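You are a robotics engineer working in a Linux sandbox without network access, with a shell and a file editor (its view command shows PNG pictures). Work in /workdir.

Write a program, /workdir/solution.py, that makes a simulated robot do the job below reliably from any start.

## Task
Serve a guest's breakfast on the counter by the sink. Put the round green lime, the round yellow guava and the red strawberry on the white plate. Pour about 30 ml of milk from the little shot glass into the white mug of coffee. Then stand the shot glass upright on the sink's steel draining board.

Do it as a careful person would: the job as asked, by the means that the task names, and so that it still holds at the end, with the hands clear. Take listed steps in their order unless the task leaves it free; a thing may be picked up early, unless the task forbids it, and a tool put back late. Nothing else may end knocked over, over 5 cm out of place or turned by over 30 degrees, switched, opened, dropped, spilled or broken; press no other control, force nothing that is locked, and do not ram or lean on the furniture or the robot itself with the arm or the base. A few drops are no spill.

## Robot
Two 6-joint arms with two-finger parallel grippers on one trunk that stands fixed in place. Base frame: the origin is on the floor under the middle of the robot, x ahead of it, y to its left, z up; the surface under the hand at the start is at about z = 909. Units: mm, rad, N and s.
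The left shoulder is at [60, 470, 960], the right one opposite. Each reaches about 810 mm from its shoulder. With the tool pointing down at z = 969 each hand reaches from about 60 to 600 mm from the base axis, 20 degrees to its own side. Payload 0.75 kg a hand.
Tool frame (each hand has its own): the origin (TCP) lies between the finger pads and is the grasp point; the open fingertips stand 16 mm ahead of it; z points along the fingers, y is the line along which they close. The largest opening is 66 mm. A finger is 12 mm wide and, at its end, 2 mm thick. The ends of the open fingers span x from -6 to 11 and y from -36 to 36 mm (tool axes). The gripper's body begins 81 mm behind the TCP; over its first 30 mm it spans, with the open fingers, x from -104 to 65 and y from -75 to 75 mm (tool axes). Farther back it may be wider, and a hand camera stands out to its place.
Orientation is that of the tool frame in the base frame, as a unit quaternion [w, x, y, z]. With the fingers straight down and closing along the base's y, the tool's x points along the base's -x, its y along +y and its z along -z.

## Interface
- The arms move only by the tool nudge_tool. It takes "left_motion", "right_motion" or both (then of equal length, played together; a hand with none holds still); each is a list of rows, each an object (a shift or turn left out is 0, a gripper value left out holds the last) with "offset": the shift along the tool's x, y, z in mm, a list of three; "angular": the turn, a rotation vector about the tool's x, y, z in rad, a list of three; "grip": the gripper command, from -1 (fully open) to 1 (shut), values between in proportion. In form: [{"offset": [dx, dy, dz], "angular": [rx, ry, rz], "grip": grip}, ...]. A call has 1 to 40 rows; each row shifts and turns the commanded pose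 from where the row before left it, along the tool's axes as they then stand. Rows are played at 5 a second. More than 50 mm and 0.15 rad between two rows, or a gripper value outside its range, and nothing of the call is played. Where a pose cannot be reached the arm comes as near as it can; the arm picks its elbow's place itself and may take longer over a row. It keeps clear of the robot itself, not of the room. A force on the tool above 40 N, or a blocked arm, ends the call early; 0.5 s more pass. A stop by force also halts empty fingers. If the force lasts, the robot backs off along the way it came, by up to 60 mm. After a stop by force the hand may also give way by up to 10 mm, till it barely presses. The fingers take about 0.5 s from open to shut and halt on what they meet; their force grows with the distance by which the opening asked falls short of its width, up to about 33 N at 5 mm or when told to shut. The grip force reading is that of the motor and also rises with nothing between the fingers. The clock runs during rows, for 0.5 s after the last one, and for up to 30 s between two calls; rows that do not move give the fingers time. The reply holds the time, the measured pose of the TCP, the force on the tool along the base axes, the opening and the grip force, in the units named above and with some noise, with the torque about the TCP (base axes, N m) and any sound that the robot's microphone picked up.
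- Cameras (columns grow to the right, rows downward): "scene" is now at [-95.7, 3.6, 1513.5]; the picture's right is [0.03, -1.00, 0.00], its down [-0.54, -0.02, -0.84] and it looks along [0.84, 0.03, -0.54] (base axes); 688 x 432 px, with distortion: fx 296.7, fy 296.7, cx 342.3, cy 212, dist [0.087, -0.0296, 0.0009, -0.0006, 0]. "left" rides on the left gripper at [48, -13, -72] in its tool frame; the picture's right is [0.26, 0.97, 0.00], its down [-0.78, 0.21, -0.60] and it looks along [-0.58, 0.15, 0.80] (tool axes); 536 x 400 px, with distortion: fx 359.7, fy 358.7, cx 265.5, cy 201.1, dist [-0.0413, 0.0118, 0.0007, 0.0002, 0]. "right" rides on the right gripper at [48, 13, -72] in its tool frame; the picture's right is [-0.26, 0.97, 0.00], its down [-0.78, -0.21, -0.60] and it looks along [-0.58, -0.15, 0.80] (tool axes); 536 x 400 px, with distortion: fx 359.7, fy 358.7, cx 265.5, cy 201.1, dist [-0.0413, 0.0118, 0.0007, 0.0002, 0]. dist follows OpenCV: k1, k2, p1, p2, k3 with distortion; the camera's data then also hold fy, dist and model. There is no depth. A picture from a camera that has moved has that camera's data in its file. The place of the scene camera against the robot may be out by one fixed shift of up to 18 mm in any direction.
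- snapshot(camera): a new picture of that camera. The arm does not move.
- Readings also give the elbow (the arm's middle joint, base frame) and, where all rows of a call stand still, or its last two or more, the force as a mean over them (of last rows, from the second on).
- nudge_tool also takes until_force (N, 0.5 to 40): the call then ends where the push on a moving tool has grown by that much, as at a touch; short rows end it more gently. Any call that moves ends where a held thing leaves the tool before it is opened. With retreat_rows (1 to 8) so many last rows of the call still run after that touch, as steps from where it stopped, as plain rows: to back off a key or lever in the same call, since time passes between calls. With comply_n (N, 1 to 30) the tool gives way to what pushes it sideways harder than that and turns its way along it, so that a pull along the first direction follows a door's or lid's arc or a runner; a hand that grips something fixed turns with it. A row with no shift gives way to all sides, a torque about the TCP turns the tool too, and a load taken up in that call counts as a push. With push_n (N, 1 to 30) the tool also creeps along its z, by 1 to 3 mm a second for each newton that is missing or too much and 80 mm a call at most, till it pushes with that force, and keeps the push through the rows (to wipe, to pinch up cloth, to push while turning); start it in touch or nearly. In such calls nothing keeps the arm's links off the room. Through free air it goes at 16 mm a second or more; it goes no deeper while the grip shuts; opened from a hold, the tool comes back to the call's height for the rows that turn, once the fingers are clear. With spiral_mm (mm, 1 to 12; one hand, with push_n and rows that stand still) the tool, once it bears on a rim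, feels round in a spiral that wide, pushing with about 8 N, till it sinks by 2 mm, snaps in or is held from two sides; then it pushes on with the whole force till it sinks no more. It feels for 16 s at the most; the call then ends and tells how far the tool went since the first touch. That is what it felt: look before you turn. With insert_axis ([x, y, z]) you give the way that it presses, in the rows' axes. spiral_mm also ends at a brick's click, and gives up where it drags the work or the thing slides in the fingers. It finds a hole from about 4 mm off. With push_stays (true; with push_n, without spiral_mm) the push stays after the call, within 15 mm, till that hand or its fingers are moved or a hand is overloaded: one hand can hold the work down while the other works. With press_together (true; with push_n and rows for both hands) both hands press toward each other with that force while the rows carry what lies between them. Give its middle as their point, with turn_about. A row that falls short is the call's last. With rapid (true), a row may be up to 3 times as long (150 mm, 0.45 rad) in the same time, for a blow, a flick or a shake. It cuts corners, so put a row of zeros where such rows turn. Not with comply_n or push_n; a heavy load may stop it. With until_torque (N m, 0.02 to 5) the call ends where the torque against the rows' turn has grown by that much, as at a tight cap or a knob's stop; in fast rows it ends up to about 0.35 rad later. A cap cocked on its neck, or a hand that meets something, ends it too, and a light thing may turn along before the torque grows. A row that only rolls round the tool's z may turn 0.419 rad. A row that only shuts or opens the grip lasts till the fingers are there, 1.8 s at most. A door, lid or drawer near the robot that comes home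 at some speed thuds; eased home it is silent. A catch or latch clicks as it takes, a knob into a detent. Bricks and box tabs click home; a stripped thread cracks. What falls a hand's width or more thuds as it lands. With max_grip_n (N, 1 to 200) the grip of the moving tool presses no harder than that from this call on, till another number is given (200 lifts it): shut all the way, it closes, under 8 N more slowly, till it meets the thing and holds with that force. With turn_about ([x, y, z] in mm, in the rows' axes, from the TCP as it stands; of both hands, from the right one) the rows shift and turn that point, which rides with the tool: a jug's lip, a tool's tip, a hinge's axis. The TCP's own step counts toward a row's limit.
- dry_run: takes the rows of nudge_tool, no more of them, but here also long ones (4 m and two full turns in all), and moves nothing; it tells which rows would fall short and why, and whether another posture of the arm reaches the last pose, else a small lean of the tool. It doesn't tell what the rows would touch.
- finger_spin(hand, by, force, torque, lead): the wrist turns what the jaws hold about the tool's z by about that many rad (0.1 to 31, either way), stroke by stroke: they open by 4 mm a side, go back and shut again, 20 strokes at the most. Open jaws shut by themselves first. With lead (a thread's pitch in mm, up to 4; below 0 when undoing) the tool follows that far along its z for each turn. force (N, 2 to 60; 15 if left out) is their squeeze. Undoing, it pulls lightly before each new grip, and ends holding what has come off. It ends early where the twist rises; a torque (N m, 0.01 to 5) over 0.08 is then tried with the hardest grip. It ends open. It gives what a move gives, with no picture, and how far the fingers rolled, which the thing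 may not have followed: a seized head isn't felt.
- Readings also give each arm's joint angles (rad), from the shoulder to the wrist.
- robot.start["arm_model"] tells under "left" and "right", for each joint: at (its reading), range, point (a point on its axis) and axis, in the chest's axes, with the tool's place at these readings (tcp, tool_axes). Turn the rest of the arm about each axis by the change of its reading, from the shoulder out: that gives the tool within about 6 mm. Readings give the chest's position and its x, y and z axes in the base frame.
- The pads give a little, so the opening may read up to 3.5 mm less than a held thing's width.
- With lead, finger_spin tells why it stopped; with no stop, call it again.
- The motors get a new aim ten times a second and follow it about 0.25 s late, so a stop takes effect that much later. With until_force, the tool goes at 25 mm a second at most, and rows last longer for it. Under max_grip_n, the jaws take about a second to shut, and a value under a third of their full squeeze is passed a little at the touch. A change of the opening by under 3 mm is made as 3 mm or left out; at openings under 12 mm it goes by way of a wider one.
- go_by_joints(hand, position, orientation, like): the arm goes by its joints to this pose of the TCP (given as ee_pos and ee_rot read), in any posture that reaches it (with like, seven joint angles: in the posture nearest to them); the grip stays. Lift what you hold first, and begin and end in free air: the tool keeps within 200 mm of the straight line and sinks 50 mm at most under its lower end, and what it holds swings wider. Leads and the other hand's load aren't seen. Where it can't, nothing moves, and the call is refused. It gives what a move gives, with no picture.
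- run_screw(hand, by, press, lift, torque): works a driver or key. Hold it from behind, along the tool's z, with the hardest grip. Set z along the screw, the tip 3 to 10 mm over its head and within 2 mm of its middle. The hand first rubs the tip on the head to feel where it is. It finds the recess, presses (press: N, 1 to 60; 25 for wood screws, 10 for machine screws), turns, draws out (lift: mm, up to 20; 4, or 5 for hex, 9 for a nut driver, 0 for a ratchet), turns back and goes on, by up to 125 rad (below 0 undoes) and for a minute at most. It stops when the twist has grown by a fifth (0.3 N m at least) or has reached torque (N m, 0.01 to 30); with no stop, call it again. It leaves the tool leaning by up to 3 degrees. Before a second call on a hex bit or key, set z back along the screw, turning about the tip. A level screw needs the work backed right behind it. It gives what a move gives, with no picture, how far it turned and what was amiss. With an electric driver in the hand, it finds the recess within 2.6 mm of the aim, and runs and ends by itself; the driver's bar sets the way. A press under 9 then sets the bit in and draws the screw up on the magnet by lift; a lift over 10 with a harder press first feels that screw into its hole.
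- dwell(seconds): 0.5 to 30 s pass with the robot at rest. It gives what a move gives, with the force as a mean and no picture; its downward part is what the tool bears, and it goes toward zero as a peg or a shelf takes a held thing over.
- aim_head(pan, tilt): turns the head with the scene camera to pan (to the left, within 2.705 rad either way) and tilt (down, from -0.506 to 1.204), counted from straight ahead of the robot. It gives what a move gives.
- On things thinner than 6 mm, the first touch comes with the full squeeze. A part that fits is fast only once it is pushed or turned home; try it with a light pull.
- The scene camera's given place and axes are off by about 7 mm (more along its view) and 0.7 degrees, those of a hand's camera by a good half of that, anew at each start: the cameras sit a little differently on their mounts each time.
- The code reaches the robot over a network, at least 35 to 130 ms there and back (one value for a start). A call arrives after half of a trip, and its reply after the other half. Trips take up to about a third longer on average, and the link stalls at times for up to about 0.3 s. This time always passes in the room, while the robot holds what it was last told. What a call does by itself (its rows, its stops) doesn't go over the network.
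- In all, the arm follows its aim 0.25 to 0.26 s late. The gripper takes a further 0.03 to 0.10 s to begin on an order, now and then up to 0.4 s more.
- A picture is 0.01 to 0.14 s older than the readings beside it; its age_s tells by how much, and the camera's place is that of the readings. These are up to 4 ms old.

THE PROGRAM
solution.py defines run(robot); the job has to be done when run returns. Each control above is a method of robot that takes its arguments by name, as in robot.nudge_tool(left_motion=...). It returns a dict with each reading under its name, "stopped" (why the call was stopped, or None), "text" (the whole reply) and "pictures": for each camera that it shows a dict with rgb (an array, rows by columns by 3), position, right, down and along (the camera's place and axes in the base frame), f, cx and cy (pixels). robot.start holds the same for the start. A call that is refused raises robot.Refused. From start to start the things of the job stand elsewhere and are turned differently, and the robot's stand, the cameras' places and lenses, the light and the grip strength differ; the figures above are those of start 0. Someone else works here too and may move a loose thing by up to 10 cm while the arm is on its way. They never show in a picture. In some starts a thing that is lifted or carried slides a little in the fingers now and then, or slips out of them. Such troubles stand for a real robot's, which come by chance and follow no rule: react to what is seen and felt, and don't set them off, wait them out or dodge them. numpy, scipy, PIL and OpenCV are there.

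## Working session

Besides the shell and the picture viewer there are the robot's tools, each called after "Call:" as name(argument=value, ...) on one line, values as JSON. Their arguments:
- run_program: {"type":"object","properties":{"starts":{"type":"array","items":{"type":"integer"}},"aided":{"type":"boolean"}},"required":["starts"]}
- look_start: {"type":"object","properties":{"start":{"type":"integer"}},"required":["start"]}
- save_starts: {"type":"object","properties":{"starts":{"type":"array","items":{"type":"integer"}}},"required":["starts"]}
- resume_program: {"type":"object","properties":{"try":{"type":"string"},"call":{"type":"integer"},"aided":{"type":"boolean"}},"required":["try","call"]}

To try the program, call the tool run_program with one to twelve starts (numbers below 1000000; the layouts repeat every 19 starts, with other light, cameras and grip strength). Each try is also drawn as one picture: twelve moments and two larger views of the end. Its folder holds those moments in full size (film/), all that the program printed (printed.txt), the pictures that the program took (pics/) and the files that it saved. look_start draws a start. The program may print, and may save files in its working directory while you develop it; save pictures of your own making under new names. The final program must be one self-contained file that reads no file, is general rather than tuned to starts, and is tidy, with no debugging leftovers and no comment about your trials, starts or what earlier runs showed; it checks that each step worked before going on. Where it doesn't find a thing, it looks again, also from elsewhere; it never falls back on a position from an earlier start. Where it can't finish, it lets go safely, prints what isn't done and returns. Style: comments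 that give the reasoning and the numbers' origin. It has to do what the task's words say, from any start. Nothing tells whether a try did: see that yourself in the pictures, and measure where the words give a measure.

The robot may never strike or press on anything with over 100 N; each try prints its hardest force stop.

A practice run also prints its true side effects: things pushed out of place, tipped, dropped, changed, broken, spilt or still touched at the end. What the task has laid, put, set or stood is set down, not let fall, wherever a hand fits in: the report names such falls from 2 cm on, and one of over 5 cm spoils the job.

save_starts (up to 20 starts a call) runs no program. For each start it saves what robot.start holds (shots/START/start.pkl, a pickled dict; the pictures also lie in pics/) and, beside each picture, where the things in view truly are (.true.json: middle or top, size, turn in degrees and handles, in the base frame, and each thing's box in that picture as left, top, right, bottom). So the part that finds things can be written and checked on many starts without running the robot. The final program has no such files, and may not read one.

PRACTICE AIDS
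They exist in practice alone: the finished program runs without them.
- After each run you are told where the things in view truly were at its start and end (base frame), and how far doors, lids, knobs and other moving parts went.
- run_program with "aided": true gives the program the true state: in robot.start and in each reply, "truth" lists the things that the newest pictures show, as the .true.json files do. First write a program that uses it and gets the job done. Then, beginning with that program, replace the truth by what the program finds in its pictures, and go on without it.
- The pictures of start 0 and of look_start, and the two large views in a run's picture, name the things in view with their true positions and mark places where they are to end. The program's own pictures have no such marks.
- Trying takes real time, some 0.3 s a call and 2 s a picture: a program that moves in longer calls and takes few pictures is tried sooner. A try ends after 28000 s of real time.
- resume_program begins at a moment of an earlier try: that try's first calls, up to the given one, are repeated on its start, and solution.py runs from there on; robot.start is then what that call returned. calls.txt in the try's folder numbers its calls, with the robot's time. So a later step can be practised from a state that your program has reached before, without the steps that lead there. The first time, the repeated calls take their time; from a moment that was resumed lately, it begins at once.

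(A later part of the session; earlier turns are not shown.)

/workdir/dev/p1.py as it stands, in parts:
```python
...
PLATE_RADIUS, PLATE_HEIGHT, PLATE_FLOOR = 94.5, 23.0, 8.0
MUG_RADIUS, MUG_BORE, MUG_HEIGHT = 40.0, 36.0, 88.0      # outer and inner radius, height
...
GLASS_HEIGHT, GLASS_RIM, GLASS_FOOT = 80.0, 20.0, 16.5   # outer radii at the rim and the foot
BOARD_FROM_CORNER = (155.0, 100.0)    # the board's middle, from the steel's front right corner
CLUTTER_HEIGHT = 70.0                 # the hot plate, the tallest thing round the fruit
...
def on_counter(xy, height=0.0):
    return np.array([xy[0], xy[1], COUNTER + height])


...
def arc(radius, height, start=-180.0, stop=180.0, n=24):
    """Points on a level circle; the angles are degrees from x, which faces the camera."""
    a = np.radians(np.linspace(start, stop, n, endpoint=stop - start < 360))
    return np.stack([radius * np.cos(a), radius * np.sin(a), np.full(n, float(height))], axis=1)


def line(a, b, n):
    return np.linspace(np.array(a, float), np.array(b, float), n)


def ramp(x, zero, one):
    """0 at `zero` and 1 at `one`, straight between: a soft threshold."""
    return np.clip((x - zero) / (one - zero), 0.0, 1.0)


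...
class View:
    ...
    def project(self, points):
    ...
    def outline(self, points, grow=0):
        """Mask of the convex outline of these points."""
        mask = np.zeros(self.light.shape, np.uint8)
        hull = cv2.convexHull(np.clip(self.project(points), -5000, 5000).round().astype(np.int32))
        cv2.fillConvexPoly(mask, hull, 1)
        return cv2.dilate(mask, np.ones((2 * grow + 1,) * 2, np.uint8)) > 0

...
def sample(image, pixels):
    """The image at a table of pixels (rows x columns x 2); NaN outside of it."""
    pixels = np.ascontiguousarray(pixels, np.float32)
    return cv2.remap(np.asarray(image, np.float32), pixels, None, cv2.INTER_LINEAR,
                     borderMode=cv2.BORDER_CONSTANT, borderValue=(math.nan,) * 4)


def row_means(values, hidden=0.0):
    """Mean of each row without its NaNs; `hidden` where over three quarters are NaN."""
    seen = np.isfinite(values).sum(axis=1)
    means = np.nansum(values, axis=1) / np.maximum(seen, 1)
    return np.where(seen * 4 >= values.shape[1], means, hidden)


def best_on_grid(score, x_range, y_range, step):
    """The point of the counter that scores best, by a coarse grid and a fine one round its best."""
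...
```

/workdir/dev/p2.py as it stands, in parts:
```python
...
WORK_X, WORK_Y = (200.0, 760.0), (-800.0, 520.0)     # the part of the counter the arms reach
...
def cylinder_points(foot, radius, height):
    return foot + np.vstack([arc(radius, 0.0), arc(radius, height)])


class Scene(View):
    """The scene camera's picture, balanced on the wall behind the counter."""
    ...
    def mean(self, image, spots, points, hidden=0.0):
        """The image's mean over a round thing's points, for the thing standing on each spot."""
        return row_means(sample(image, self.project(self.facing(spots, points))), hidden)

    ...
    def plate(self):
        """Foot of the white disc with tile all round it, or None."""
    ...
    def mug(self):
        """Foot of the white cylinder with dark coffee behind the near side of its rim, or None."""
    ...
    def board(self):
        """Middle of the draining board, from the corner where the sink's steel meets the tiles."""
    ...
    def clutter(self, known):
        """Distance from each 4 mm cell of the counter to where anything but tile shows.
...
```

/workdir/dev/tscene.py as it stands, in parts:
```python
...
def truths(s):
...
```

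```bash
cd /workdir; cat dev/p2.py; cat dev/tscene.py
```

```text
# ---------------------------------------------------------------------------------------------
# Finding things in the scene camera's picture
#
# Against the white wall, (red, yellow) of View.set_white measure: tile (0.25, 0.29), china, milk
# and steel (0.02, 0.03 to 0.10), lime (-0.34, 1.08), guava (0.04, 0.98), strawberry (1.2, 0.23),
# bottle caps (-0.13, 1.07). The thresholds lie about half way between these.

WORK_X, WORK_Y = (200.0, 760.0), (-800.0, 520.0)     # the part of the counter the arms reach


def fruit_colour(view, name):
    if name == "strawberry":
        return (view.red > 0.62) & (view.light + view.red > -1.3)
    ripe = (view.yellow > 0.66) & (view.light > -1.3)
    if name == "lime":
        return ripe & (view.red < -0.11) & (view.red > -0.75)
    return ripe & (view.red >= -0.11) & (view.red < 0.2)


def blobs(mask, least):
    """Outlines of the mask's patches, without specks and threads."""
    mask = cv2.morphologyEx(mask.astype(np.uint8), cv2.MORPH_OPEN, np.ones((least, least), np.uint8))
    return [c[:, 0] for c in cv2.findContours(mask, cv2.RETR_EXTERNAL, cv2.CHAIN_APPROX_NONE)[0]]


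def cylinder_points(foot, radius, height):
    return foot + np.vstack([arc(radius, 0.0), arc(radius, height)])


class Scene(View):
    """The scene camera's picture, balanced on the wall behind the counter."""

    def __init__(self, picture):
        super().__init__(picture)
        wall = np.array([line((900, -600, z), (900, 600, z), 60) for z in range(1050, 1200, 15)])
        colours = sample(self.rgb, self.project(wall)).reshape(-1, 3)
        colours = colours[np.isfinite(colours[:, 0])]
        brightness = colours.sum(axis=1)
        self.set_white(np.median(colours[brightness >= np.median(brightness)], axis=0))
        tint = np.maximum(np.abs(self.red - 0.02), np.abs(self.yellow - 0.05))
        self.grey = ramp(tint, 0.20, 0.07)
        self.white = self.grey * ramp(self.light, -0.85, -0.35)
        self.dark = ramp(self.light, -0.7, -1.2)
        self.tile = ramp(self.red, 0.06, 0.20) * ramp(self.red, 0.6, 0.45) * ramp(self.yellow, 0.7, 0.55)

    def mean(self, image, spots, points, hidden=0.0):
        """The image's mean over a round thing's points, for the thing standing on each spot."""
        return row_means(sample(image, self.project(self.facing(spots, points))), hidden)

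    def fruit(self, name):
        """Middle of the patch with the fruit's colour, size and roundness, or None."""
        length, width, height = FRUITS[name]
        best, least = None, 1.0
        for outline in blobs(fruit_colour(self, name), 3):
            rays = self.rays(outline)
            mean_ray = unit(rays.mean(axis=0))
            middle = self.at_height(mean_ray, COUNTER + height / 2)
            if not (WORK_X[0] - 40 < middle[0] < WORK_X[1] and WORK_Y[0] < middle[1] < WORK_Y[1]):
                continue
            side = unit(np.cross(mean_ray, UP))
            flat = rays @ np.stack([side, np.cross(mean_ray, side)], axis=1)
            flat = (flat * np.linalg.norm(middle - self.eye)).astype(np.float32)
            # The outline runs through the edge pixels' middles: one pixel, 2.5 mm, is missing.
            short, long = np.sort(cv2.minAreaRect(flat)[1]) + 2.5
            fill = cv2.contourArea(flat) / max(cv2.contourArea(cv2.convexHull(flat)), 1.0)
            # Smaller is forgiven sooner than larger: another fruit may hide a part of this one.
            misfit = (max((long - length) / 14, (width - long) / 16, 0) ** 2
                      + max((short - length) / 10, (width - short) / 22, 0) ** 2
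                      + max(0.9 - fill, 0) ** 2 / 0.3 ** 2)
            if name != "strawberry":      # the sponge's yellow side carries a dark green pad
                ring = middle + 0.8 * length * (arc(1, 0)[:, :1] * side + arc(1, 0)[:, 1:2] * np.cross(mean_ray, side))
                pad = (self.red < -0.2) & (self.yellow < 0.55) & (self.light < -0.6)
                misfit += 6 * row_means(sample(pad, self.project(ring[None])))[0]
            if misfit < least:
                best, least = middle, misfit
        return best

    def plate(self):
        """Foot of the white disc with tile all round it, or None."""
        inside = np.vstack([arc(PLATE_RADIUS - 6, PLATE_HEIGHT - 3, n=32), arc(70, 14)])
        outside = arc(PLATE_RADIUS + 7, PLATE_HEIGHT - 3, n=32)
        spot, score = best_on_grid(
            lambda s: self.mean(self.white, s, inside) - self.mean(self.white, s, outside, 1.0)
            + 0.3 * self.mean(self.tile, s, outside), WORK_X, WORK_Y, 9.0)
        return spot if score > 0.7 else None

    def mug(self):
        """Foot of the white cylinder with dark coffee behind the near side of its rim, or None."""
        wall = np.vstack([arc(MUG_RADIUS - 1, z, -65, 65, 7) for z in (18, 38, 58, 80)])
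        coffee = np.vstack([arc(MUG_BORE - 6, MUG_HEIGHT, -55, 55, 7), arc(18, MUG_HEIGHT, -60, 60, 4)])
        rim = arc(MUG_RADIUS - 2, MUG_HEIGHT)
        beside = np.vstack([line((0, s * 45, 20), (0, s * 45, 85), 6) for s in (-1, 1)]
                           + [arc(44, 0, -50, 50, 8)])
        spot, score = best_on_grid(
            lambda s: self.mean(self.white, s, wall) + self.mean(self.dark, s, coffee)
            + 0.5 * self.mean(self.white, s, rim) - self.mean(self.white, s, beside, 1.0),
            WORK_X, WORK_Y, 7.0)
        return spot if score > 1.5 else None

    def handle(self, mug):
        """Headings where the handle may stick out: all where no bare tile shows in its place."""
        loop = np.array([(58, 0, 71), (68, 0, 62), (72, 0, 48), (68, 0, 34), (58, 0, 24)], float)
        headings = np.radians(np.arange(0, 360, 10))
        points = np.array([mug + loop @ turn(h * UP).T for h in headings])
        return headings[row_means(sample(self.white, self.project(points))) > 0.45]

    def bottles(self):
        """Feet of the bottles: a green band low down and a yellow-green cap right over it."""
        green = ramp(self.red, -0.15, -0.45) * ramp(self.yellow, 0.9, 0.7)
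        cap = ramp(self.yellow, 0.5, 0.85) * ramp(self.red, 0.1, 0.0)
        band = np.vstack([arc(BOTTLE_RADIUS, z, -60, 60, 7) for z in (16, 26, 36)])
        top = np.vstack([arc(14, BOTTLE_HEIGHT - 1, n=8), arc(16, BOTTLE_HEIGHT - 11, -60, 60, 5)])
        found = []
        while len(found) < 4:
            def score(spots):
                free = np.ones(len(spots))
                for other in found:
                    free *= np.linalg.norm(spots - other, axis=1) > 1.8 * BOTTLE_RADIUS
                return free * (self.mean(cap, spots, top) + self.mean(green, spots, band))
            spot, value = best_on_grid(score, (WORK_X[0], 860), WORK_Y, 9.0)
            if value < 1.1:
                break
            found.append(spot)
        return found

    def glass(self, mug, others):
        """Foot of the small white body that stands out from all round it, or None.

        `others` are (foot, radius) of things where the glass cannot stand. The mug may hide a part.
        """
        milky = np.clip(self.light, -1.2, 0.0) - 0.7 * (1 - self.grey)
        hidden = milky.copy()
        if mug is not None:
            hidden[self.outline(cylinder_points(mug, MUG_RADIUS, MUG_HEIGHT), 1)] = np.nan
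        body = np.vstack([arc(14, z, -50, 50, 4) for z in (17, 28, 39, 50)] + [arc(8, 62, n=4)])
        left, right = [line((0, s * 21, 15), (0, s * 24, 65), 7) for s in (1, -1)]
        below, above = arc(18, 4, -45, 45, 6), arc(22, 76, 135, 225, 6)

        def score(spots):
            values = sample(hidden, self.project(self.facing(spots, body)))
            inner = row_means(values, -2.0)
            spread = row_means(np.abs(values - inner[:, None]))
            gaps = np.array([np.minimum(inner - self.mean(hidden, spots, part, -0.9), 1.0)
                             for part in (left, right, below, above)])
            total = gaps.mean(axis=0) + 0.5 * gaps[:2].min(axis=0) - 2 * spread + 0.5 * inner
            for foot, radius in others:
                total -= 2.0 * (np.linalg.norm(spots - foot, axis=1) < radius + 12)
            return total
        spot, value = best_on_grid(score, WORK_X, (-350.0, WORK_Y[1]), 5.0)
        self.last_score = value
        return spot if value > 0.35 else None

    def board(self):
        """Middle of the draining board, from the corner where the sink's steel meets the tiles."""
        def edges(d):     # points d inside the steel's front edge and its right edge
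            return line((d, 20, 0), (d, 330, 0), 24), line((20, d, 0), (190, d, 0), 16)

        def score(spots):
            inner, outer = [[row_means(sample(self.tile, self.project(spots[:, None] + e)), 0.5)
                             for e in edges(d)] for d in (6.0, -6.0)]
            return (outer[0] - inner[0] + outer[1] - inner[1]) / 2
        corner, value = best_on_grid(score, WORK_X, (-100.0, WORK_Y[1]), 6.0)
        self.last_score = value
        return corner + (*BOARD_FROM_CORNER, 0.0) if value > 0.5 else None

    def clutter(self, known):
        """Distance from each 4 mm cell of the counter to where anything but tile shows.

        `known` are (foot, radius, height) of things that are reckoned with by their own shapes.
        """
        other = (self.red < 0.08) | (self.yellow > 0.66) | (self.red > 0.62) | (self.light < -1.7)
        for thing in known:
            other &= ~self.outline(cylinder_points(*thing), 2)
        xs, ys = np.meshgrid(np.arange(*WORK_X, 4.0), np.arange(*WORK_Y, 4.0), indexing="ij")
        cells = sample(other, self.project(np.stack([xs, ys, np.full(xs.shape, COUNTER)], axis=-1))) > 0.5
        cells = cv2.morphologyEx(cells.astype(np.uint8), cv2.MORPH_OPEN, np.ones((4, 4), np.uint8))
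        return 4.0 * cv2.distanceTransform(1 - cells, cv2.DIST_L2, 5)

import json,pickle,sys,time,glob
exec(open('dev/p1.py').read()+open('dev/p2.py').read())
def truths(s):
    T={}
    for c in ['scene','right','left']:
        for t in json.load(open(f'shots/{s}/pics/000_{c}.true.json'))['things']:
            if t['name']=='side plate' and 'top' not in t: continue
            if t['name']=='water bottle': T.setdefault('bottles',{})[tuple(t['centre'])]=1; continue
            T[t['name']]=np.array(t.get('centre',t.get('top')))
            if t['name']=='coffee mug': T['coffee mug']-=19*level(math.radians(t['yaw'])); T['yaw']=t['yaw']
    return T
if __name__=='__main__':
  tiles=[]
  for s in (map(int,sys.argv[1:]) if len(sys.argv)>1 else range(19)):
    d=pickle.load(open(f'shots/{s}/start.pkl','rb'));t0=time.time();S=Scene(d['pictures']['scene']);T=truths(s)
    F={n:S.fruit(n) for n in FRUITS}; F['side plate']=pl=S.plate(); F['coffee mug']=m=S.mug(); B=S.bottles()
    F['shot glass']=S.glass(m,[(m,40),(pl,94)]+[(b,33) for b in B]); gs=S.last_score; F['draining board']=S.board()
    E={k:(None if v is None else (v-T[k])[:2].round().astype(int).tolist()) for k,v in F.items()}
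    h=np.degrees(S.handle(m)); dh=np.abs((h-T['yaw']+180)%360-180)
    bt=[T['draining board']+o for o in((95,-88,0),(102,-163,0))]
    print(s,*[f'{k[:5]}{v}' for k,v in E.items()],'bot',[min(((b-t)[:2].round().astype(int).tolist() for t in bt),key=np.linalg.norm) for b in B],'g%.2f b%.2f'%(gs,S.last_score),'h',len(h),dh.min().round() if len(h) else None,'%.1fs'%(time.time()-t0))
    C=S.clutter([(pl,PLATE_RADIUS+3,PLATE_HEIGHT)]+[(on_counter(F[n]),FRUITS[n][0]/2+2,FRUITS[n][2]) for n in FRUITS if F[n] is not None])
    im=cv2.cvtColor((255*ramp(C,0,40)).astype(np.uint8),cv2.COLOR_GRAY2BGR)
    for k,v in F.items():
        if v is not None: cv2.circle(im,(int((v[1]-WORK_Y[0])/4),int((v[0]-WORK_X[0])/4)),5,(0,0,255),1)
    tiles.append(im[::-1,::-1])
  tiles+=[tiles[0]*0]*(-len(tiles)%4)
  cv2.imwrite('pics/a.png',np.vstack([np.hstack(tiles[i:i+4]) for i in range(0,len(tiles),4)]))
```

```bash
cd /workdir; cat dev/lib0.py; cat dev/e4.py; cat dev/lag.py; cat dev/mont.py; cat dev/crop.py
```

```text
import math, pickle
import numpy as np, cv2
from scipy.spatial.transform import Rotation as Rot
def rv(v): return Rot.from_rotvec(v).as_matrix()
def rlog(R): return Rot.from_matrix(R).as_rotvec()
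def q2R(q): return Rot.from_quat([q[1],q[2],q[3],q[0]]).as_matrix()
def tool(heading,pitch,roll=0.0):
    h=np.array([math.cos(heading),math.sin(heading),0]);Z=np.array([0,0,1.])
    z=math.cos(pitch)*h-math.sin(pitch)*Z; y=np.cross(Z,h)
    return np.stack([np.cross(y,z),y,z],1)@rv([0,0,roll])
SH={'left':np.array([60,470,960.]),'right':np.array([60,-470,960.])}
def radial(side,p): return math.atan2(p[1]-SH[side][1],p[0]-SH[side][0])
LOG=[]
class Bot:
    def __init__(s,robot):
        s.r=robot; s.last=robot.start
        s.cmd={k:s.pose(k) for k in SH}
    def pose(s,k): return np.array(s.last[k+'_ee_pos'],float),q2R(s.last[k+'_ee_rot'])
    def call(s,name,tag='',**kw):
        o=getattr(s.r,name)(**kw); 
        if 'left_ee_pos' in o: s.last=o
        LOG.append((name,tag,kw,o,dict(s.cmd))); return o
    def rows(s,k,poses,step=30,turn=0.1):
        p,R=s.cmd[k]; rows=[]
        for p1,R1 in poses:
            p0,R0=p,R; w=rlog(R0.T@R1)
            n=max(1,int(math.ceil(max(np.linalg.norm(p1-p0)/step,np.linalg.norm(w)/turn))))
            for i in range(1,n+1):
                pn=p0+(p1-p0)*i/n; Rn=R0@rv(w*i/n)
                rows.append({'offset':(R.T@(pn-p)).tolist(),'angular':rlog(R.T@Rn).tolist()}); p,R=pn,Rn
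        s.cmd[k]=(p,R); return rows
    def go(s,k,p,R,tag='',step=30,turn=0.1,**kw):
        rows=s.rows(k,[(np.array(p,float),R)],step,turn)
        for i in range(0,len(rows),40):
            o=s.call('nudge_tool',tag,**{k+'_motion':rows[i:i+40]},**kw)
        s.show(k,tag); return o
    def grip(s,k,g,**kw):
        o=s.call('nudge_tool','grip',**{k+'_motion':[{'grip':g}]},**kw); s.show(k,'grip'); return o
    def show(s,k,tag):
        p,R=s.pose(k); pc,Rc=s.cmd[k]; o=s.last
        print(len(LOG),tag,k,'t',o['t'],'pos',p,'d',(p-pc).round(1),'dr',np.degrees(rlog(R@Rc.T)).round(1),'F',o[k+'_ft_force'],'op',o[k+'_opening'],o[k+'_grip_force'],'q',o[k+'_joint angles'],o['stopped'],list(o.get('pictures',{})))
    def snap(s,c,tag=''): return s.call('snapshot',tag,camera=c)
def truth(o,name,key='centre'):
    tr=o['truth']
    for t in tr:
        if t['name']==name and key in t: return np.array(t[key],float)
def dump(): pickle.dump(LOG,open('log.pkl','wb'))
def settle(b,k,p,R,tag,n=3,tol=2):
    p=np.array(p,float); b.go(k,p,R,tag)
    for i in range(n):
        e=p-b.pose(k)[0]
        if np.abs(e).max()<tol: break
        b.go(k,b.cmd[k][0]+e,R,tag+'c')
def mug_axis(o):
    for t in o['truth']:
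        if t['name']=='coffee mug':
            a=math.radians(t['yaw']); return np.array(t['centre'])-19*np.array([math.cos(a),math.sin(a),0])
from scipy.optimize import brentq
def pourpose(M,ug,top,hd,pw,th,sgn,short=14,gap=14):
    Z=np.array([0,0,1.]); R0=tool(hd,pw)
    f=lambda phi: math.acos(min(1,(R0@rv([0,0,sgn*phi])@ug)[2]))-th
    phi=0 if f(0)>=0 else brentq(f,0,3.0)
    Rr=R0@rv([0,0,sgn*phi]); u=Rr@ug; th=math.acos(min(1,u[2])); t=u*[1,1,0]
    t=t/np.linalg.norm(t) if th>0.05 else np.array([math.cos(hd),math.sin(hd),0])
    d=t*math.cos(th)-Z*math.sin(th)
    hgt=min(80*math.cos(th)+gap,((40-short)*math.cos(th)+gap)/max(math.sin(th),.01))
    lip=np.array([M[0],M[1],1011+hgt])-short*t
    return lip-top*u-20*d,Rr
def resume(b,tr,n):
    L=pickle.load(open(f'/workdir/runs/{tr}/log.pkl','rb')); b.cmd=dict(L[n-1][4]); return L
def run(robot):
    b=Bot(robot); st=robot.start; Z=np.array([0,0,1.]); D=math.radians
    try:
        L=resume(b,'003_start0',22)
        M=mug_axis(st); o=L[16][3]; ug=q2R(o['left_ee_rot']).T@Z; top=1003-o['left_ee_pos'][2]
        hd=radial('left',M)
        b.go('right',[420,-130,1045],tool(D(70),D(45)),'peek')
        def pose(th,up=0): 
            p,R=pourpose(M,ug,top,hd,D(min(PW,45+th*0.9)),D(th),+1,short=SHORT,gap=18); return p+up*Z,R
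        def path(ths,up=0,turn=TURN):
            rows=b.rows('left',[pose(x,up) for x in ths],turn=turn,step=45)
            b.call('nudge_tool',f'th',left_motion=rows,rapid=turn>.15); b.show('left',f'th{ths[-1]} rows {len(rows)}'); print(truth(b.last,'shot glass'))
        path(np.linspace(0,22,10),turn=.149); b.snap('right')
        path(np.linspace(22,66,NR+1)[1:]); b.snap('right'); b.snap('left')
        b.call('dwell',seconds=.5); b.snap('right'); b.call('dwell',seconds=1); b.snap('right');b.snap('left')
        path([67.5,69,70]); b.snap('right'); b.call('dwell',seconds=.5); b.snap('right'); b.call('dwell',seconds=1.5); b.snap('right')
        path(np.linspace(70,20,NR+1)[1:],up=20); b.snap('right')
        path(np.linspace(20,0,5)[1:],up=25,turn=.149); b.call('dwell',seconds=1.5); b.snap('right'); b.snap('left'); b.snap('scene')
    finally: dump()
import pickle,sys,math,numpy as np
sys.path.insert(0,'dev')
from lib0 import *
L1,L2,L3,OFF=305.9,300.,200.,0.197
def ik(side,p,R):
    W=p-L3*R[:,2]-SH[side]; yaw=math.atan2(W[1],W[0]); r=math.hypot(W[0],W[1]); d=np.linalg.norm(W)
    bend=math.pi-math.acos(np.clip((L1*L1+L2*L2-d*d)/(2*L1*L2),-1,1))
    up=math.atan2(r,W[2])-math.acos(np.clip((L1*L1+d*d-L2*L2)/(2*L1*d),-1,1))
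    F=rv([0,0,yaw])@rv([0,up+bend,0]); a,b,c=Rot.from_matrix(F.T@R).as_euler('ZYZ')
    return np.array([yaw,up-OFF,bend+OFF,a,b,c])
if __name__=='__main__':
  for f in sys.argv[1:]:
    L=pickle.load(open(f,'rb')); prev={}
    for name,tag,kw,o,cmd in L:
        if name!='nudge_tool': continue
        k='left' if 'left_motion' in kw else 'right'
        qc=ik(k,*cmd[k]); qr=ik(k,np.array(o[k+'_ee_pos']),q2R(o[k+'_ee_rot']))
        print(k[0],tag[:10].ljust(10),'move',np.degrees(qc-prev.get(k,qc)).round(0).astype(int),'lag',np.degrees(qr-qc).round(1),(qr-np.delete(o[k+'_joint angles'],2)*([-1,1,1,-1,1,-1] if k=='left' else 1)).round(2)[[1,2,4]].tolist()[0]); prev[k]=qc
import sys,glob
from PIL import Image,ImageDraw
def mont(files,out,cols=3,scale=1.0,flip=True):
    ims=[]
    for f in files:
        im=Image.open(f).convert('RGB')
        if flip and ('left' in f.split('/')[-1] or 'right' in f.split('/')[-1]): im=im.rotate(180)
        if scale!=1: im=im.resize((int(im.width*scale),int(im.height*scale)),Image.LANCZOS)
        ImageDraw.Draw(im).text((3,3),f.split('/')[-1],fill=(255,0,255)); ims.append(im)
    w=max(i.width for i in ims);h=max(i.height for i in ims)
    W=Image.new('RGB',(w*min(cols,len(ims)),h*((len(ims)+cols-1)//cols)))
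    for i,im in enumerate(ims): W.paste(im,((i%cols)*w,(i//cols)*h))
    W.save(out)
if __name__=='__main__':
    mont(sys.argv[4:],sys.argv[1],int(sys.argv[2]),float(sys.argv[3]))
from PIL import Image
import glob,sys
fs=sorted(glob.glob(f'/workdir/runs/{sys.argv[1]}/pics/*_right.png'))[-10:]
if len(sys.argv)>2: fs=fs[-int(sys.argv[2]):]
W=Image.new('RGB',(1600,400*((len(fs)+4)//5)))
for i,f in enumerate(fs):
    W.paste(Image.open(f).rotate(180).crop((130,80,386,400)).resize((320,400),Image.LANCZOS),(i%5*320,i//5*400))
W.save('/workdir/pics/a.png')
```

```bash
cd /workdir; python3 - <<'E'
s=open('dev/p2.py').read()
old=s[s.index('        inside = np.vstack([arc(PLATE_RADIUS - 6'):s.index('    def mug(self)')]
new='''        # The gap between the rings allows for 6 % of scale, from an error in the camera's height.
        inside = np.vstack([arc(PLATE_RADIUS - 9, PLATE_HEIGHT - 3, n=32), arc(70, 14)])
        outside = np.vstack([arc(PLATE_RADIUS + d, PLATE_HEIGHT - 3, n=32) for d in (6, 14)])
        spot, score = best_on_grid(
            lambda s: self.mean(self.white, s, inside) - self.mean(self.white, s, outside, 1.0)
            + 0.3 * self.mean(self.tile, s, outside), WORK_X, WORK_Y, 9.0)
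        self.ps = score
        return spot if score > 0.6 else None

'''
s=s.replace(old,new).replace("        return spot if score > 1.5 else None","        self.ms = score\n        return spot if score > 1.5 else None")
open('dev/p2.py','w').write(s)
s=open('dev/p1.py').read().replace('(155.0, 100.0)','(125.0, 100.0)');open('dev/p1.py','w').write(s)
s=open('dev/tscene.py').read().replace("'g%.2f b%.2f'%(gs,S.last_score)","'p%.2f m%.2f g%.2f b%.2f'%(S.ps,S.ms,gs,S.last_score)");open('dev/tscene.py','w').write(s)
E
python3 dev/tscene.py
```

```text
0 lime[8, -19] guava[4, -17] straw[7, -17] side [11, -14] coffe[11, -14] shot [14, -12] drain[13, -9] bot [[20, -13], [20, -12]] p1.16 m2.17 g1.30 b0.75 h 5 0.0 0.4s
1 lime[16, 3] guava[16, 5] straw[17, 2] side [16, 8] coffe[14, 10] shot [13, 11] drain[9, 12] bot [[21, 11], [13, 11]] p1.09 m2.31 g1.34 b0.87 h 3 1.0 0.3s
2 lime[-13, -10] guava[-11, -12] straw[-13, -11] side [-12, -5] coffe[-15, 0] shot [-8, 3] drain[-16, -3] bot [[-8, -1], [-14, 0]] p1.11 m2.21 g1.34 b0.98 h 7 4.0 0.3s
3 lime[11, 9] guava[13, 5] straw[12, 9] side [20, 12] coffe[16, 19] shot [22, 24] drain[15, 25] bot [[28, 24], [30, 22]] p1.00 m2.08 g1.38 b0.96 h 13 4.0 0.4s
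4 lime[6, -15] guava[5, -13] straw[3, -16] side [8, -10] coffe[7, -10] shot [16, -3] drain[6, -5] bot [[10, -4], [17, -5]] p1.14 m1.99 g1.36 b0.99 h 8 1.0 0.3s
5 lime[14, -2] guava[11, 2] straw[10, 5] side [18, 3] coffe[18, 1] shot [19, 5] drain[20, 3] bot [[24, 6], [25, 6]] p1.21 m2.22 g1.42 b1.00 h 9 2.0 0.4s
6 lime[-5, 9] guava[-8, 13] straw[-8, 11] side [-2, 9] coffe[-2, 7] shot [3, 5] drain[-2, 3] bot [[5, 8], [-10, 4]] p1.20 m2.26 g1.30 b0.96 h 5 29.0 0.3s
7 lime[39, -20] guava[36, -26] straw[36, -32] side [28, -8] coffe[31, -3] shot [32, 3] drain[26, 5] bot [[55, 9], [46, 10]] p0.74 m2.01 g1.10 b0.71 h 11 4.0 0.3s
8 lime[23, -2] guava[22, 0] straw[25, -7] side [20, 4] coffe[22, 7] shot [19, 11] drain[9, 9] bot [[26, 10], [22, 15]] p0.97 m2.25 g1.41 b0.94 h 9 24.0 0.4s
9 lime[21, -9] guava[22, -14] straw[16, -14] side [18, -2] coffe[25, 3] shot [21, 5] drain[20, 7] bot [[42, 11], [35, 10]] p0.87 m2.12 g1.24 b0.75 h 10 10.0 0.3s
10 lime[14, -9] guava[17, -9] straw[17, -12] side [20, -4] coffe[11, -2] shot [10, 0] drain[3, 2] bot [[18, 3], [14, 4]] p1.02 m2.25 g1.23 b0.73 h 9 12.0 0.3s
11 lime[12, 27] guava[7, 31] straw[9, 33] side [10, 26] coffe[4, 21] shot [8, 18] drain[7, 20] bot [[6, 16], [-1, 18]] p1.29 m2.13 g1.24 b0.79 h 13 0.0 0.3s
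12 lime[16, -14] guava[21, -16] straw[19, -21] side [16, -6] coffe[14, -1] shot [19, -1] drain[6, -3] bot [[22, 1], [12, 1]] p1.02 m2.04 g1.24 b0.95 h 6 2.0 0.3s
13 lime[17, 10] guava[16, 8] straw[13, 7] side [-266, 592] coffe[22, 15] shot [34, 21] drain[26, 22] bot [[38, 20], [42, 22]] p0.99 m2.14 g1.36 b0.89 h 9 4.0 0.4s
14 lime[10, -6] guava[3, -6] straw[6, -8] side [8, -4] coffe[4, -5] shot [15, 2] drain[1, -6] bot [[-4, -4], [12, -3]] p1.14 m2.22 g1.11 b0.97 h 7 0.0 0.4s
15 lime[11, -5] guava[10, -6] straw[8, -7] side [12, 0] coffe[12, -1] shot [10, 0] drain[9, 4] bot [[11, 0], [24, -1]] p1.14 m1.89 g1.38 b0.76 h 10 4.0 0.3s
16 lime[22, -9] guava[24, -10] straw[25, -12] side [17, -4] coffe[12, -2] shot [8, -4] drain[1, -6] bot [[16, -2], [12, 2]] p1.13 m2.09 g1.32 b0.77 h 10 1.0 0.3s
17 lime[15, -13] guava[9, -9] straw[17, -14] side [5, 0] coffe[2, 7] shot [3, 1] drain[-6, -57] bot [[16, 8], [16, 12]] p0.95 m1.86 g1.36 b0.59 h 14 2.0 0.3s
18 lime[16, -6] guava[17, -9] straw[11, -7] side [22, 2] coffe[16, 5] shot [16, 9] drain[16, 10] bot [[32, 12], [26, 12]] p0.96 m2.14 g1.37 b0.85 h 11 3.0 0.3s
```

```bash
cd /workdir; cp pics/a.png pics/b.png; python3 dev/mont.py pics/a.png 2 1.2 shots/13/pics/000_scene.png shots/17/pics/000_scene.png shots/7/pics/000_scene.png shots/9/pics/000_scene.png
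```

```text
(no output)
```

View /workdir/pics/a.png

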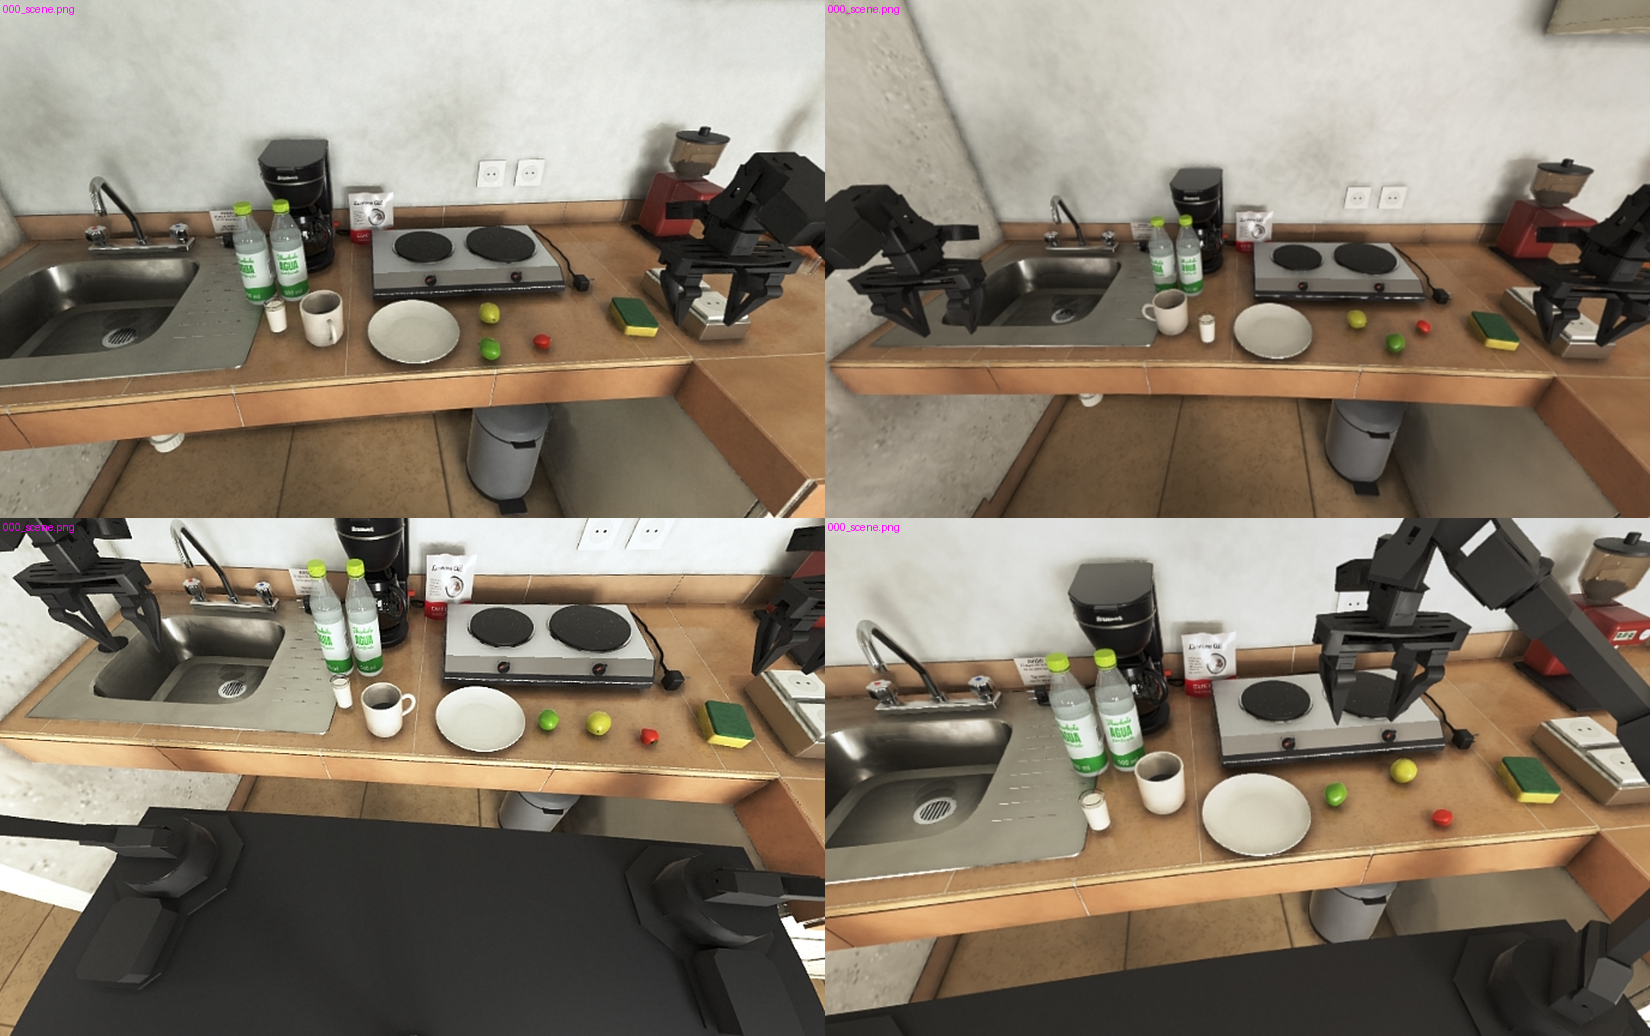

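View /workdir/pics/b.png

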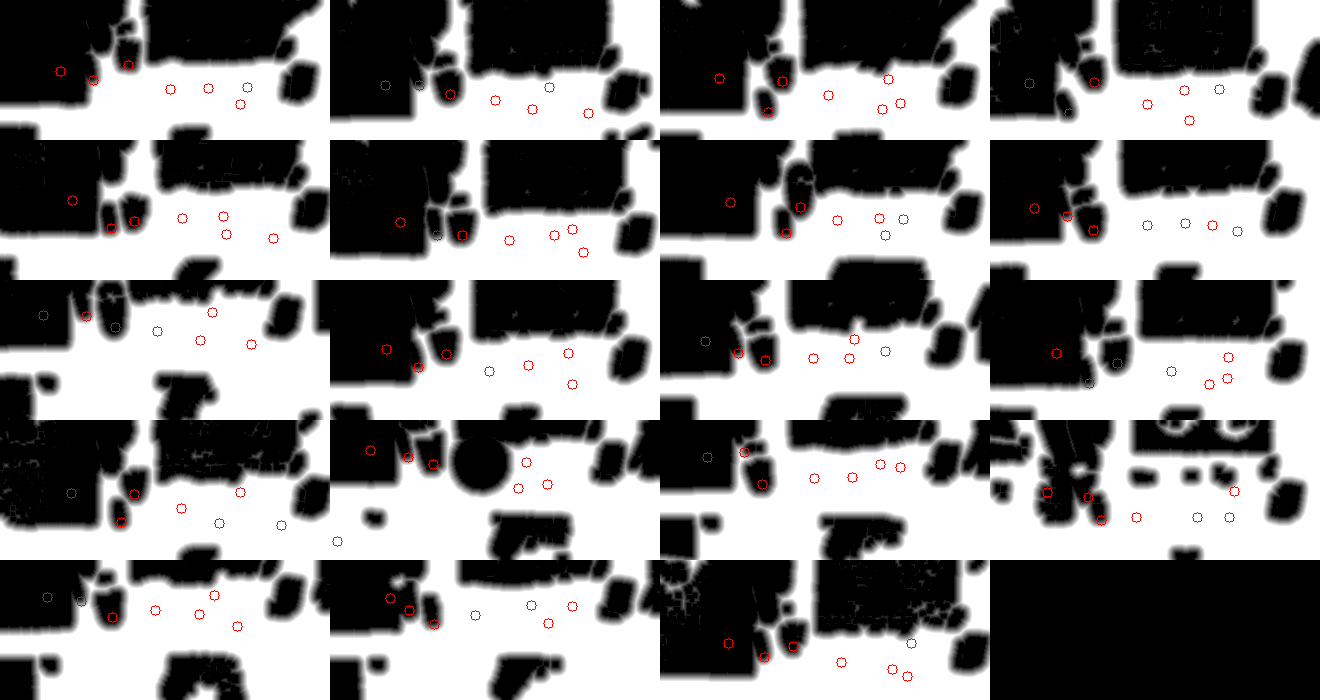

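```bash
cd /workdir; cat > dev/t2.py <<'E'
import sys
sys.argv=['x'];exec(open('dev/tscene.py').read().split("if __name__")[0])
for s in range(19):
    d=pickle.load(open(f'shots/{s}/start.pkl','rb'));S=Scene(d['pictures']['scene']);T=truths(s)
    B=on_counter(T['draining board'])
    def col(p,r=15):
        pts=p+np.vstack([arc(r,0),arc(r/2,0)])
        return [round(float(np.nanmedian(sample(m,S.project(pts[None])))),2) for m in (S.red,S.yellow,S.light)]
    print(s,'tile',col(on_counter(T['side plate']),125),'plate',col(on_counter(T['side plate'],8),50),'steel',col(B+[-40,0,0],30),'hot',col(B+[65,-570,45],8),'hot2',col(B+[120,-570,65],10))
E
python3 dev/t2.py; python3 dev/mont.py pics/a.png 1 1.5 shots/15/pics/000_scene.png
```

```text
0 tile [0.03, 0.08, -0.33] plate [0.03, 0.07, -0.26] steel [0.03, 0.1, -0.59] hot [0.04, 0.03, -0.52] hot2 [0.0, 0.01, -0.33]
1 tile [0.03, 0.1, -0.39] plate [0.03, 0.09, -0.3] steel [0.01, 0.1, -0.49] hot [0.05, 0.06, -1.28] hot2 [-0.01, 0.01, -0.23]
2 tile [0.06, 0.11, -0.45] plate [0.04, 0.09, -0.36] steel [0.04, 0.13, -0.53] hot [0.06, 0.07, -0.83] hot2 [0.02, 0.04, -0.3]
3 tile [0.04, 0.09, -0.25] plate [0.03, 0.07, -0.14] steel [0.06, 0.13, -0.47] hot [0.05, 0.04, -0.83] hot2 [0.02, 0.04, -0.24]
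4 tile [0.03, 0.12, -0.23] plate [0.03, 0.09, -0.16] steel [0.03, 0.15, -0.53] hot [0.04, 0.08, -0.36] hot2 [0.01, 0.04, -0.19]
5 tile [0.03, 0.09, -0.19] plate [0.02, 0.07, -0.13] steel [0.02, 0.11, -0.34] hot [0.04, 0.06, -0.49] hot2 [0.0, 0.02, -0.13]
6 tile [0.06, 0.09, -0.37] plate [0.01, 0.08, -0.26] steel [-0.01, 0.09, -0.63] hot [0.03, 0.07, -0.58] hot2 [-0.01, 0.01, -0.54]
7 tile [0.11, 0.15, -0.19] plate [0.02, 0.08, -0.1] steel [0.03, 0.13, -0.28] hot [0.06, 0.05, -1.33] hot2 [0.05, 0.09, -0.49]
8 tile [0.04, 0.07, -0.23] plate [0.02, 0.06, -0.16] steel [0.01, 0.07, -0.42] hot [0.04, 0.03, -1.41] hot2 [-0.0, 0.01, -0.23]
9 tile [0.04, 0.09, -0.12] plate [0.03, 0.08, -0.05] steel [0.03, 0.12, -0.33] hot [0.06, 0.05, -1.34] hot2 [0.02, 0.04, -0.15]
10 tile [0.03, 0.11, -0.31] plate [0.03, 0.1, -0.23] steel [0.01, 0.12, -0.65] hot [0.05, 0.07, -1.15] hot2 [-0.0, 0.03, -0.38]
11 tile [0.03, 0.08, -0.13] plate [0.02, 0.06, -0.09] steel [0.02, 0.1, -0.29] hot [0.04, 0.06, -0.29] hot2 [0.0, 0.02, -0.1]
12 tile [0.05, 0.12, -0.33] plate [0.04, 0.11, -0.32] steel [0.04, 0.14, -0.67] hot [0.07, 0.07, -1.29] hot2 [0.01, 0.04, -0.22]
13 tile [0.03, 0.09, -0.28] plate [0.03, 0.08, -0.2] steel [0.02, 0.09, -0.61] hot [0.04, 0.03, -1.44] hot2 [-0.0, 0.01, -0.38]
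14 tile [0.04, 0.08, -0.35] plate [0.03, 0.07, -0.28] steel [0.01, 0.07, -0.67] hot [0.03, 0.04, -0.79] hot2 [-0.01, -0.0, -0.43]
15 tile [0.06, 0.12, -0.24] plate [0.06, 0.09, -0.19] steel [0.08, 0.15, -0.55] hot [0.08, 0.08, -0.52] hot2 [0.03, 0.04, -0.13]
16 tile [0.04, 0.1, -0.29] plate [0.02, 0.08, -0.22] steel [0.01, 0.09, -0.65] hot [0.03, 0.05, -1.1] hot2 [-0.01, 0.02, -0.32]
17 tile [0.04, 0.08, -0.31] plate [0.03, 0.08, -0.2] steel [0.02, 0.09, -0.64] hot [0.04, 0.04, -0.74] hot2 [0.0, 0.02, -0.4]
18 tile [0.05, 0.09, -0.23] plate [0.04, 0.08, -0.18] steel [0.03, 0.11, -0.28] hot [0.07, 0.05, -1.4] hot2 [0.01, 0.03, -0.21]
```

View /workdir/pics/a.png

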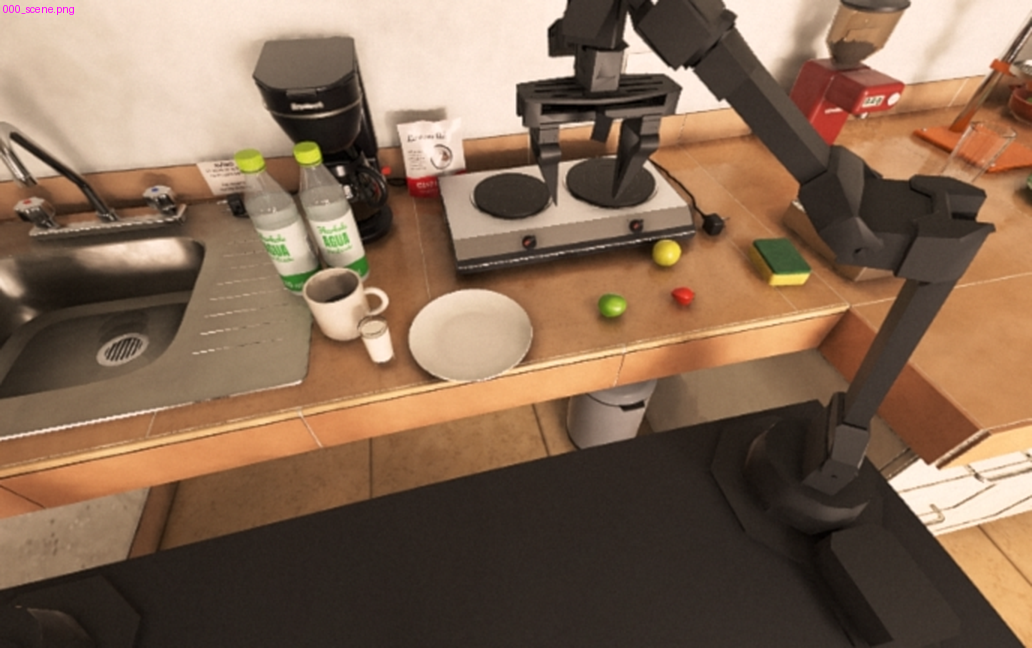

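```bash
cd /workdir; python3 - <<'E'
s=open('dev/p2.py').read()
s=s.replace("ramp(self.red, 0.06, 0.20)","ramp(self.red, 0.08, 0.20)").replace("(self.red < 0.08)","(self.red < 0.14)")
s=s.replace('''    def plate(self):
        """Foot of the white disc with tile all round it, or None."""''','''    def plate(self, front):
        """Foot of the white disc with tile all round it, behind the counter's front edge, or None."""''')
s=s.replace("+ 0.3 * self.mean(self.tile, s, outside), WORK_X, WORK_Y, 9.0)","+ 0.5 * self.mean(self.tile, s, outside), (front, WORK_X[1]), WORK_Y, 9.0)")
s=s.replace("return spot if score > 0.6 else None","return spot if score > 0.7 else None")
old=s[s.index('    def board(self)'):s.index('    def clutter(self')]
new='''    def board(self, mug):
        """Middle of the draining board, from the corner where the sink's steel meets the tiles."""
        tile = self.tile.copy()
        if mug is not None:
            tile[self.outline(cylinder_points(mug, MUG_RADIUS + 10, MUG_HEIGHT))] = np.nan

        def edges(d):     # points d inside the steel's front edge and its right edge
            return line((d, 5, 0), (d, 330, 0), 24), line((5, d, 0), (150, d, 0), 24)

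        def score(spots):
            steps = [sample(tile, self.project(spots[:, None] + outer))
                     - sample(tile, self.project(spots[:, None] + inner))
                     for outer, inner in zip(edges(-6.0), edges(6.0))]
            # Just outside the corner, where both edges would run on, there is no steel any more.
            beyond = np.vstack([line((6, -8, 0), (6, -60, 0), 6), line((25, -8, 0), (25, -60, 0), 6)])
            steel = 1 - row_means(sample(tile, self.project(spots[:, None] + beyond)), 1.0)
            return (row_means(steps[0]) + row_means(steps[1], 0.4)) / 2 - 0.5 * steel
        corner, value = best_on_grid(score, WORK_X, (-100.0, WORK_Y[1]), 6.0)
        self.last_score = value
        return corner + (*BOARD_FROM_CORNER, 0.0) if value > 0.35 else None

'''
s=s.replace(old,new)
open('dev/p2.py','w').write(s)
s=open('dev/tscene.py').read().replace("F['side plate']=pl=S.plate(); F['coffee mug']=m=S.mug();","F['coffee mug']=m=S.mug(); F['side plate']=pl=S.plate(S.board(m)[0]-125);").replace("S.board()","S.board(m)");open('dev/tscene.py','w').write(s)
E
python3 dev/tscene.py
```

```text
0 lime[8, -19] guava[4, -17] straw[7, -17] coffe[11, -14] side [10, -14] shot [14, -12] drain[13, -9] bot [[20, -13], [20, -12]] p1.31 m2.17 g1.30 b0.83 h 5 0.0 0.4s
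1 lime[16, 3] guava[16, 5] straw[17, 2] coffe[14, 10] side [16, 8] shot [13, 11] drain[9, 12] bot [[21, 11], [13, 11]] p1.22 m2.31 g1.34 b0.98 h 3 1.0 0.4s
2 lime[-13, -10] guava[-11, -12] straw[-13, -11] coffe[-15, 0] side [-12, -4] shot [-8, 3] drain[-17, -1] bot [[-8, -1], [-14, 0]] p1.26 m2.21 g1.34 b1.00 h 7 4.0 0.4s
3 lime[11, 9] guava[13, 5] straw[12, 9] coffe[16, 19] side [20, 12] shot [22, 24] drain[14, 27] bot [[28, 24], [30, 22]] p1.14 m2.08 g1.38 b0.69 h 13 4.0 0.4s
4 lime[6, -15] guava[5, -13] straw[3, -16] coffe[7, -10] side [8, -10] shot [16, -3] drain[4, -2] bot [[10, -4], [17, -5]] p1.29 m1.99 g1.36 b0.80 h 8 1.0 0.4s
5 lime[14, -2] guava[11, 2] straw[10, 5] coffe[18, 1] side [16, 3] shot [19, 5] drain[20, 6] bot [[24, 6], [25, 6]] p1.37 m2.22 g1.42 b1.00 h 9 2.0 0.4s
6 lime[-5, 9] guava[-8, 13] straw[-8, 11] coffe[-2, 7] side [-2, 9] shot [3, 5] drain[-1, 5] bot [[5, 8], [-10, 4]] p1.35 m2.26 g1.30 b0.98 h 5 29.0 0.4s
7 lime[39, -20] guava[36, -26] straw[36, -32] coffe[31, -3] side [27, -8] shot [32, 3] drain[25, 5] bot [[55, 9], [46, 10]] p0.84 m2.01 g1.10 b0.80 h 11 4.0 0.4s
8 lime[23, -2] guava[22, 0] straw[25, -7] coffe[22, 7] side [18, 5] shot [19, 11] drain[9, 9] bot [[26, 10], [22, 15]] p1.08 m2.25 g1.41 b0.94 h 9 24.0 0.3s
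9 lime[21, -9] guava[22, -14] straw[16, -14] coffe[25, 3] side [24, 4] shot [21, 5] drain[19, 10] bot [[42, 11], [35, 10]] p0.99 m2.12 g1.24 b0.71 h 10 10.0 0.4s
10 lime[14, -9] guava[17, -9] straw[17, -12] coffe[11, -2] side [20, -4] shot [10, 0] drain[3, 2] bot [[18, 3], [14, 4]] p1.16 m2.25 g1.23 b0.77 h 9 12.0 0.4s
11 lime[12, 27] guava[7, 31] straw[9, 33] coffe[4, 21] side [10, 26] shot [8, 18] drain[6, -20] bot [[6, 16], [-1, 18]] p1.48 m2.13 g1.24 b0.71 h 13 0.0 0.4s
12 lime[16, -14] guava[21, -16] straw[19, -21] coffe[14, -1] side [16, -6] shot [19, -1] drain[6, -2] bot [[22, 1], [12, 1]] p1.14 m2.04 g1.24 b0.97 h 6 2.0 0.4s
13 lime[17, 10] guava[16, 8] straw[13, 7] coffe[22, 15] side [19, 12] shot [34, 21] drain[26, 21] bot [[38, 20], [42, 22]] p1.09 m2.14 g1.36 b0.98 h 9 4.0 0.4s
14 lime[10, -6] guava[3, -6] straw[6, -8] coffe[4, -5] side [8, -4] shot [15, 2] drain[1, -5] bot [[-4, -4], [12, -3]] p1.29 m2.22 g1.11 b0.96 h 7 0.0 0.4s
15 lime[11, -5] guava[10, -6] straw[8, -7] coffe[12, -1] side [12, 0] shot [10, 0] drain[10, 4] bot [[11, 0], [24, -1]] p1.30 m1.89 g1.38 b0.95 h 10 4.0 0.4s
16 lime[22, -9] guava[24, -10] straw[25, -12] coffe[12, -2] side [17, -4] shot [8, -4] drain[0, -5] bot [[16, -2], [12, 2]] p1.25 m2.09 g1.32 b0.85 h 10 1.0 0.4s
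17 lime[15, -13] guava[9, -9] straw[17, -14] coffe[2, 7] side [4, 0] shot [3, 1] drain[-8, 6] bot [[16, 8], [16, 12]] p1.06 m1.86 g1.36 b0.92 h 14 2.0 0.4s
18 lime[16, -6] guava[17, -9] straw[11, -7] coffe[16, 5] side [22, 2] shot [16, 9] drain[15, 11] bot [[32, 12], [26, 12]] p1.09 m2.14 g1.37 b0.88 h 11 3.0 0.4s
```

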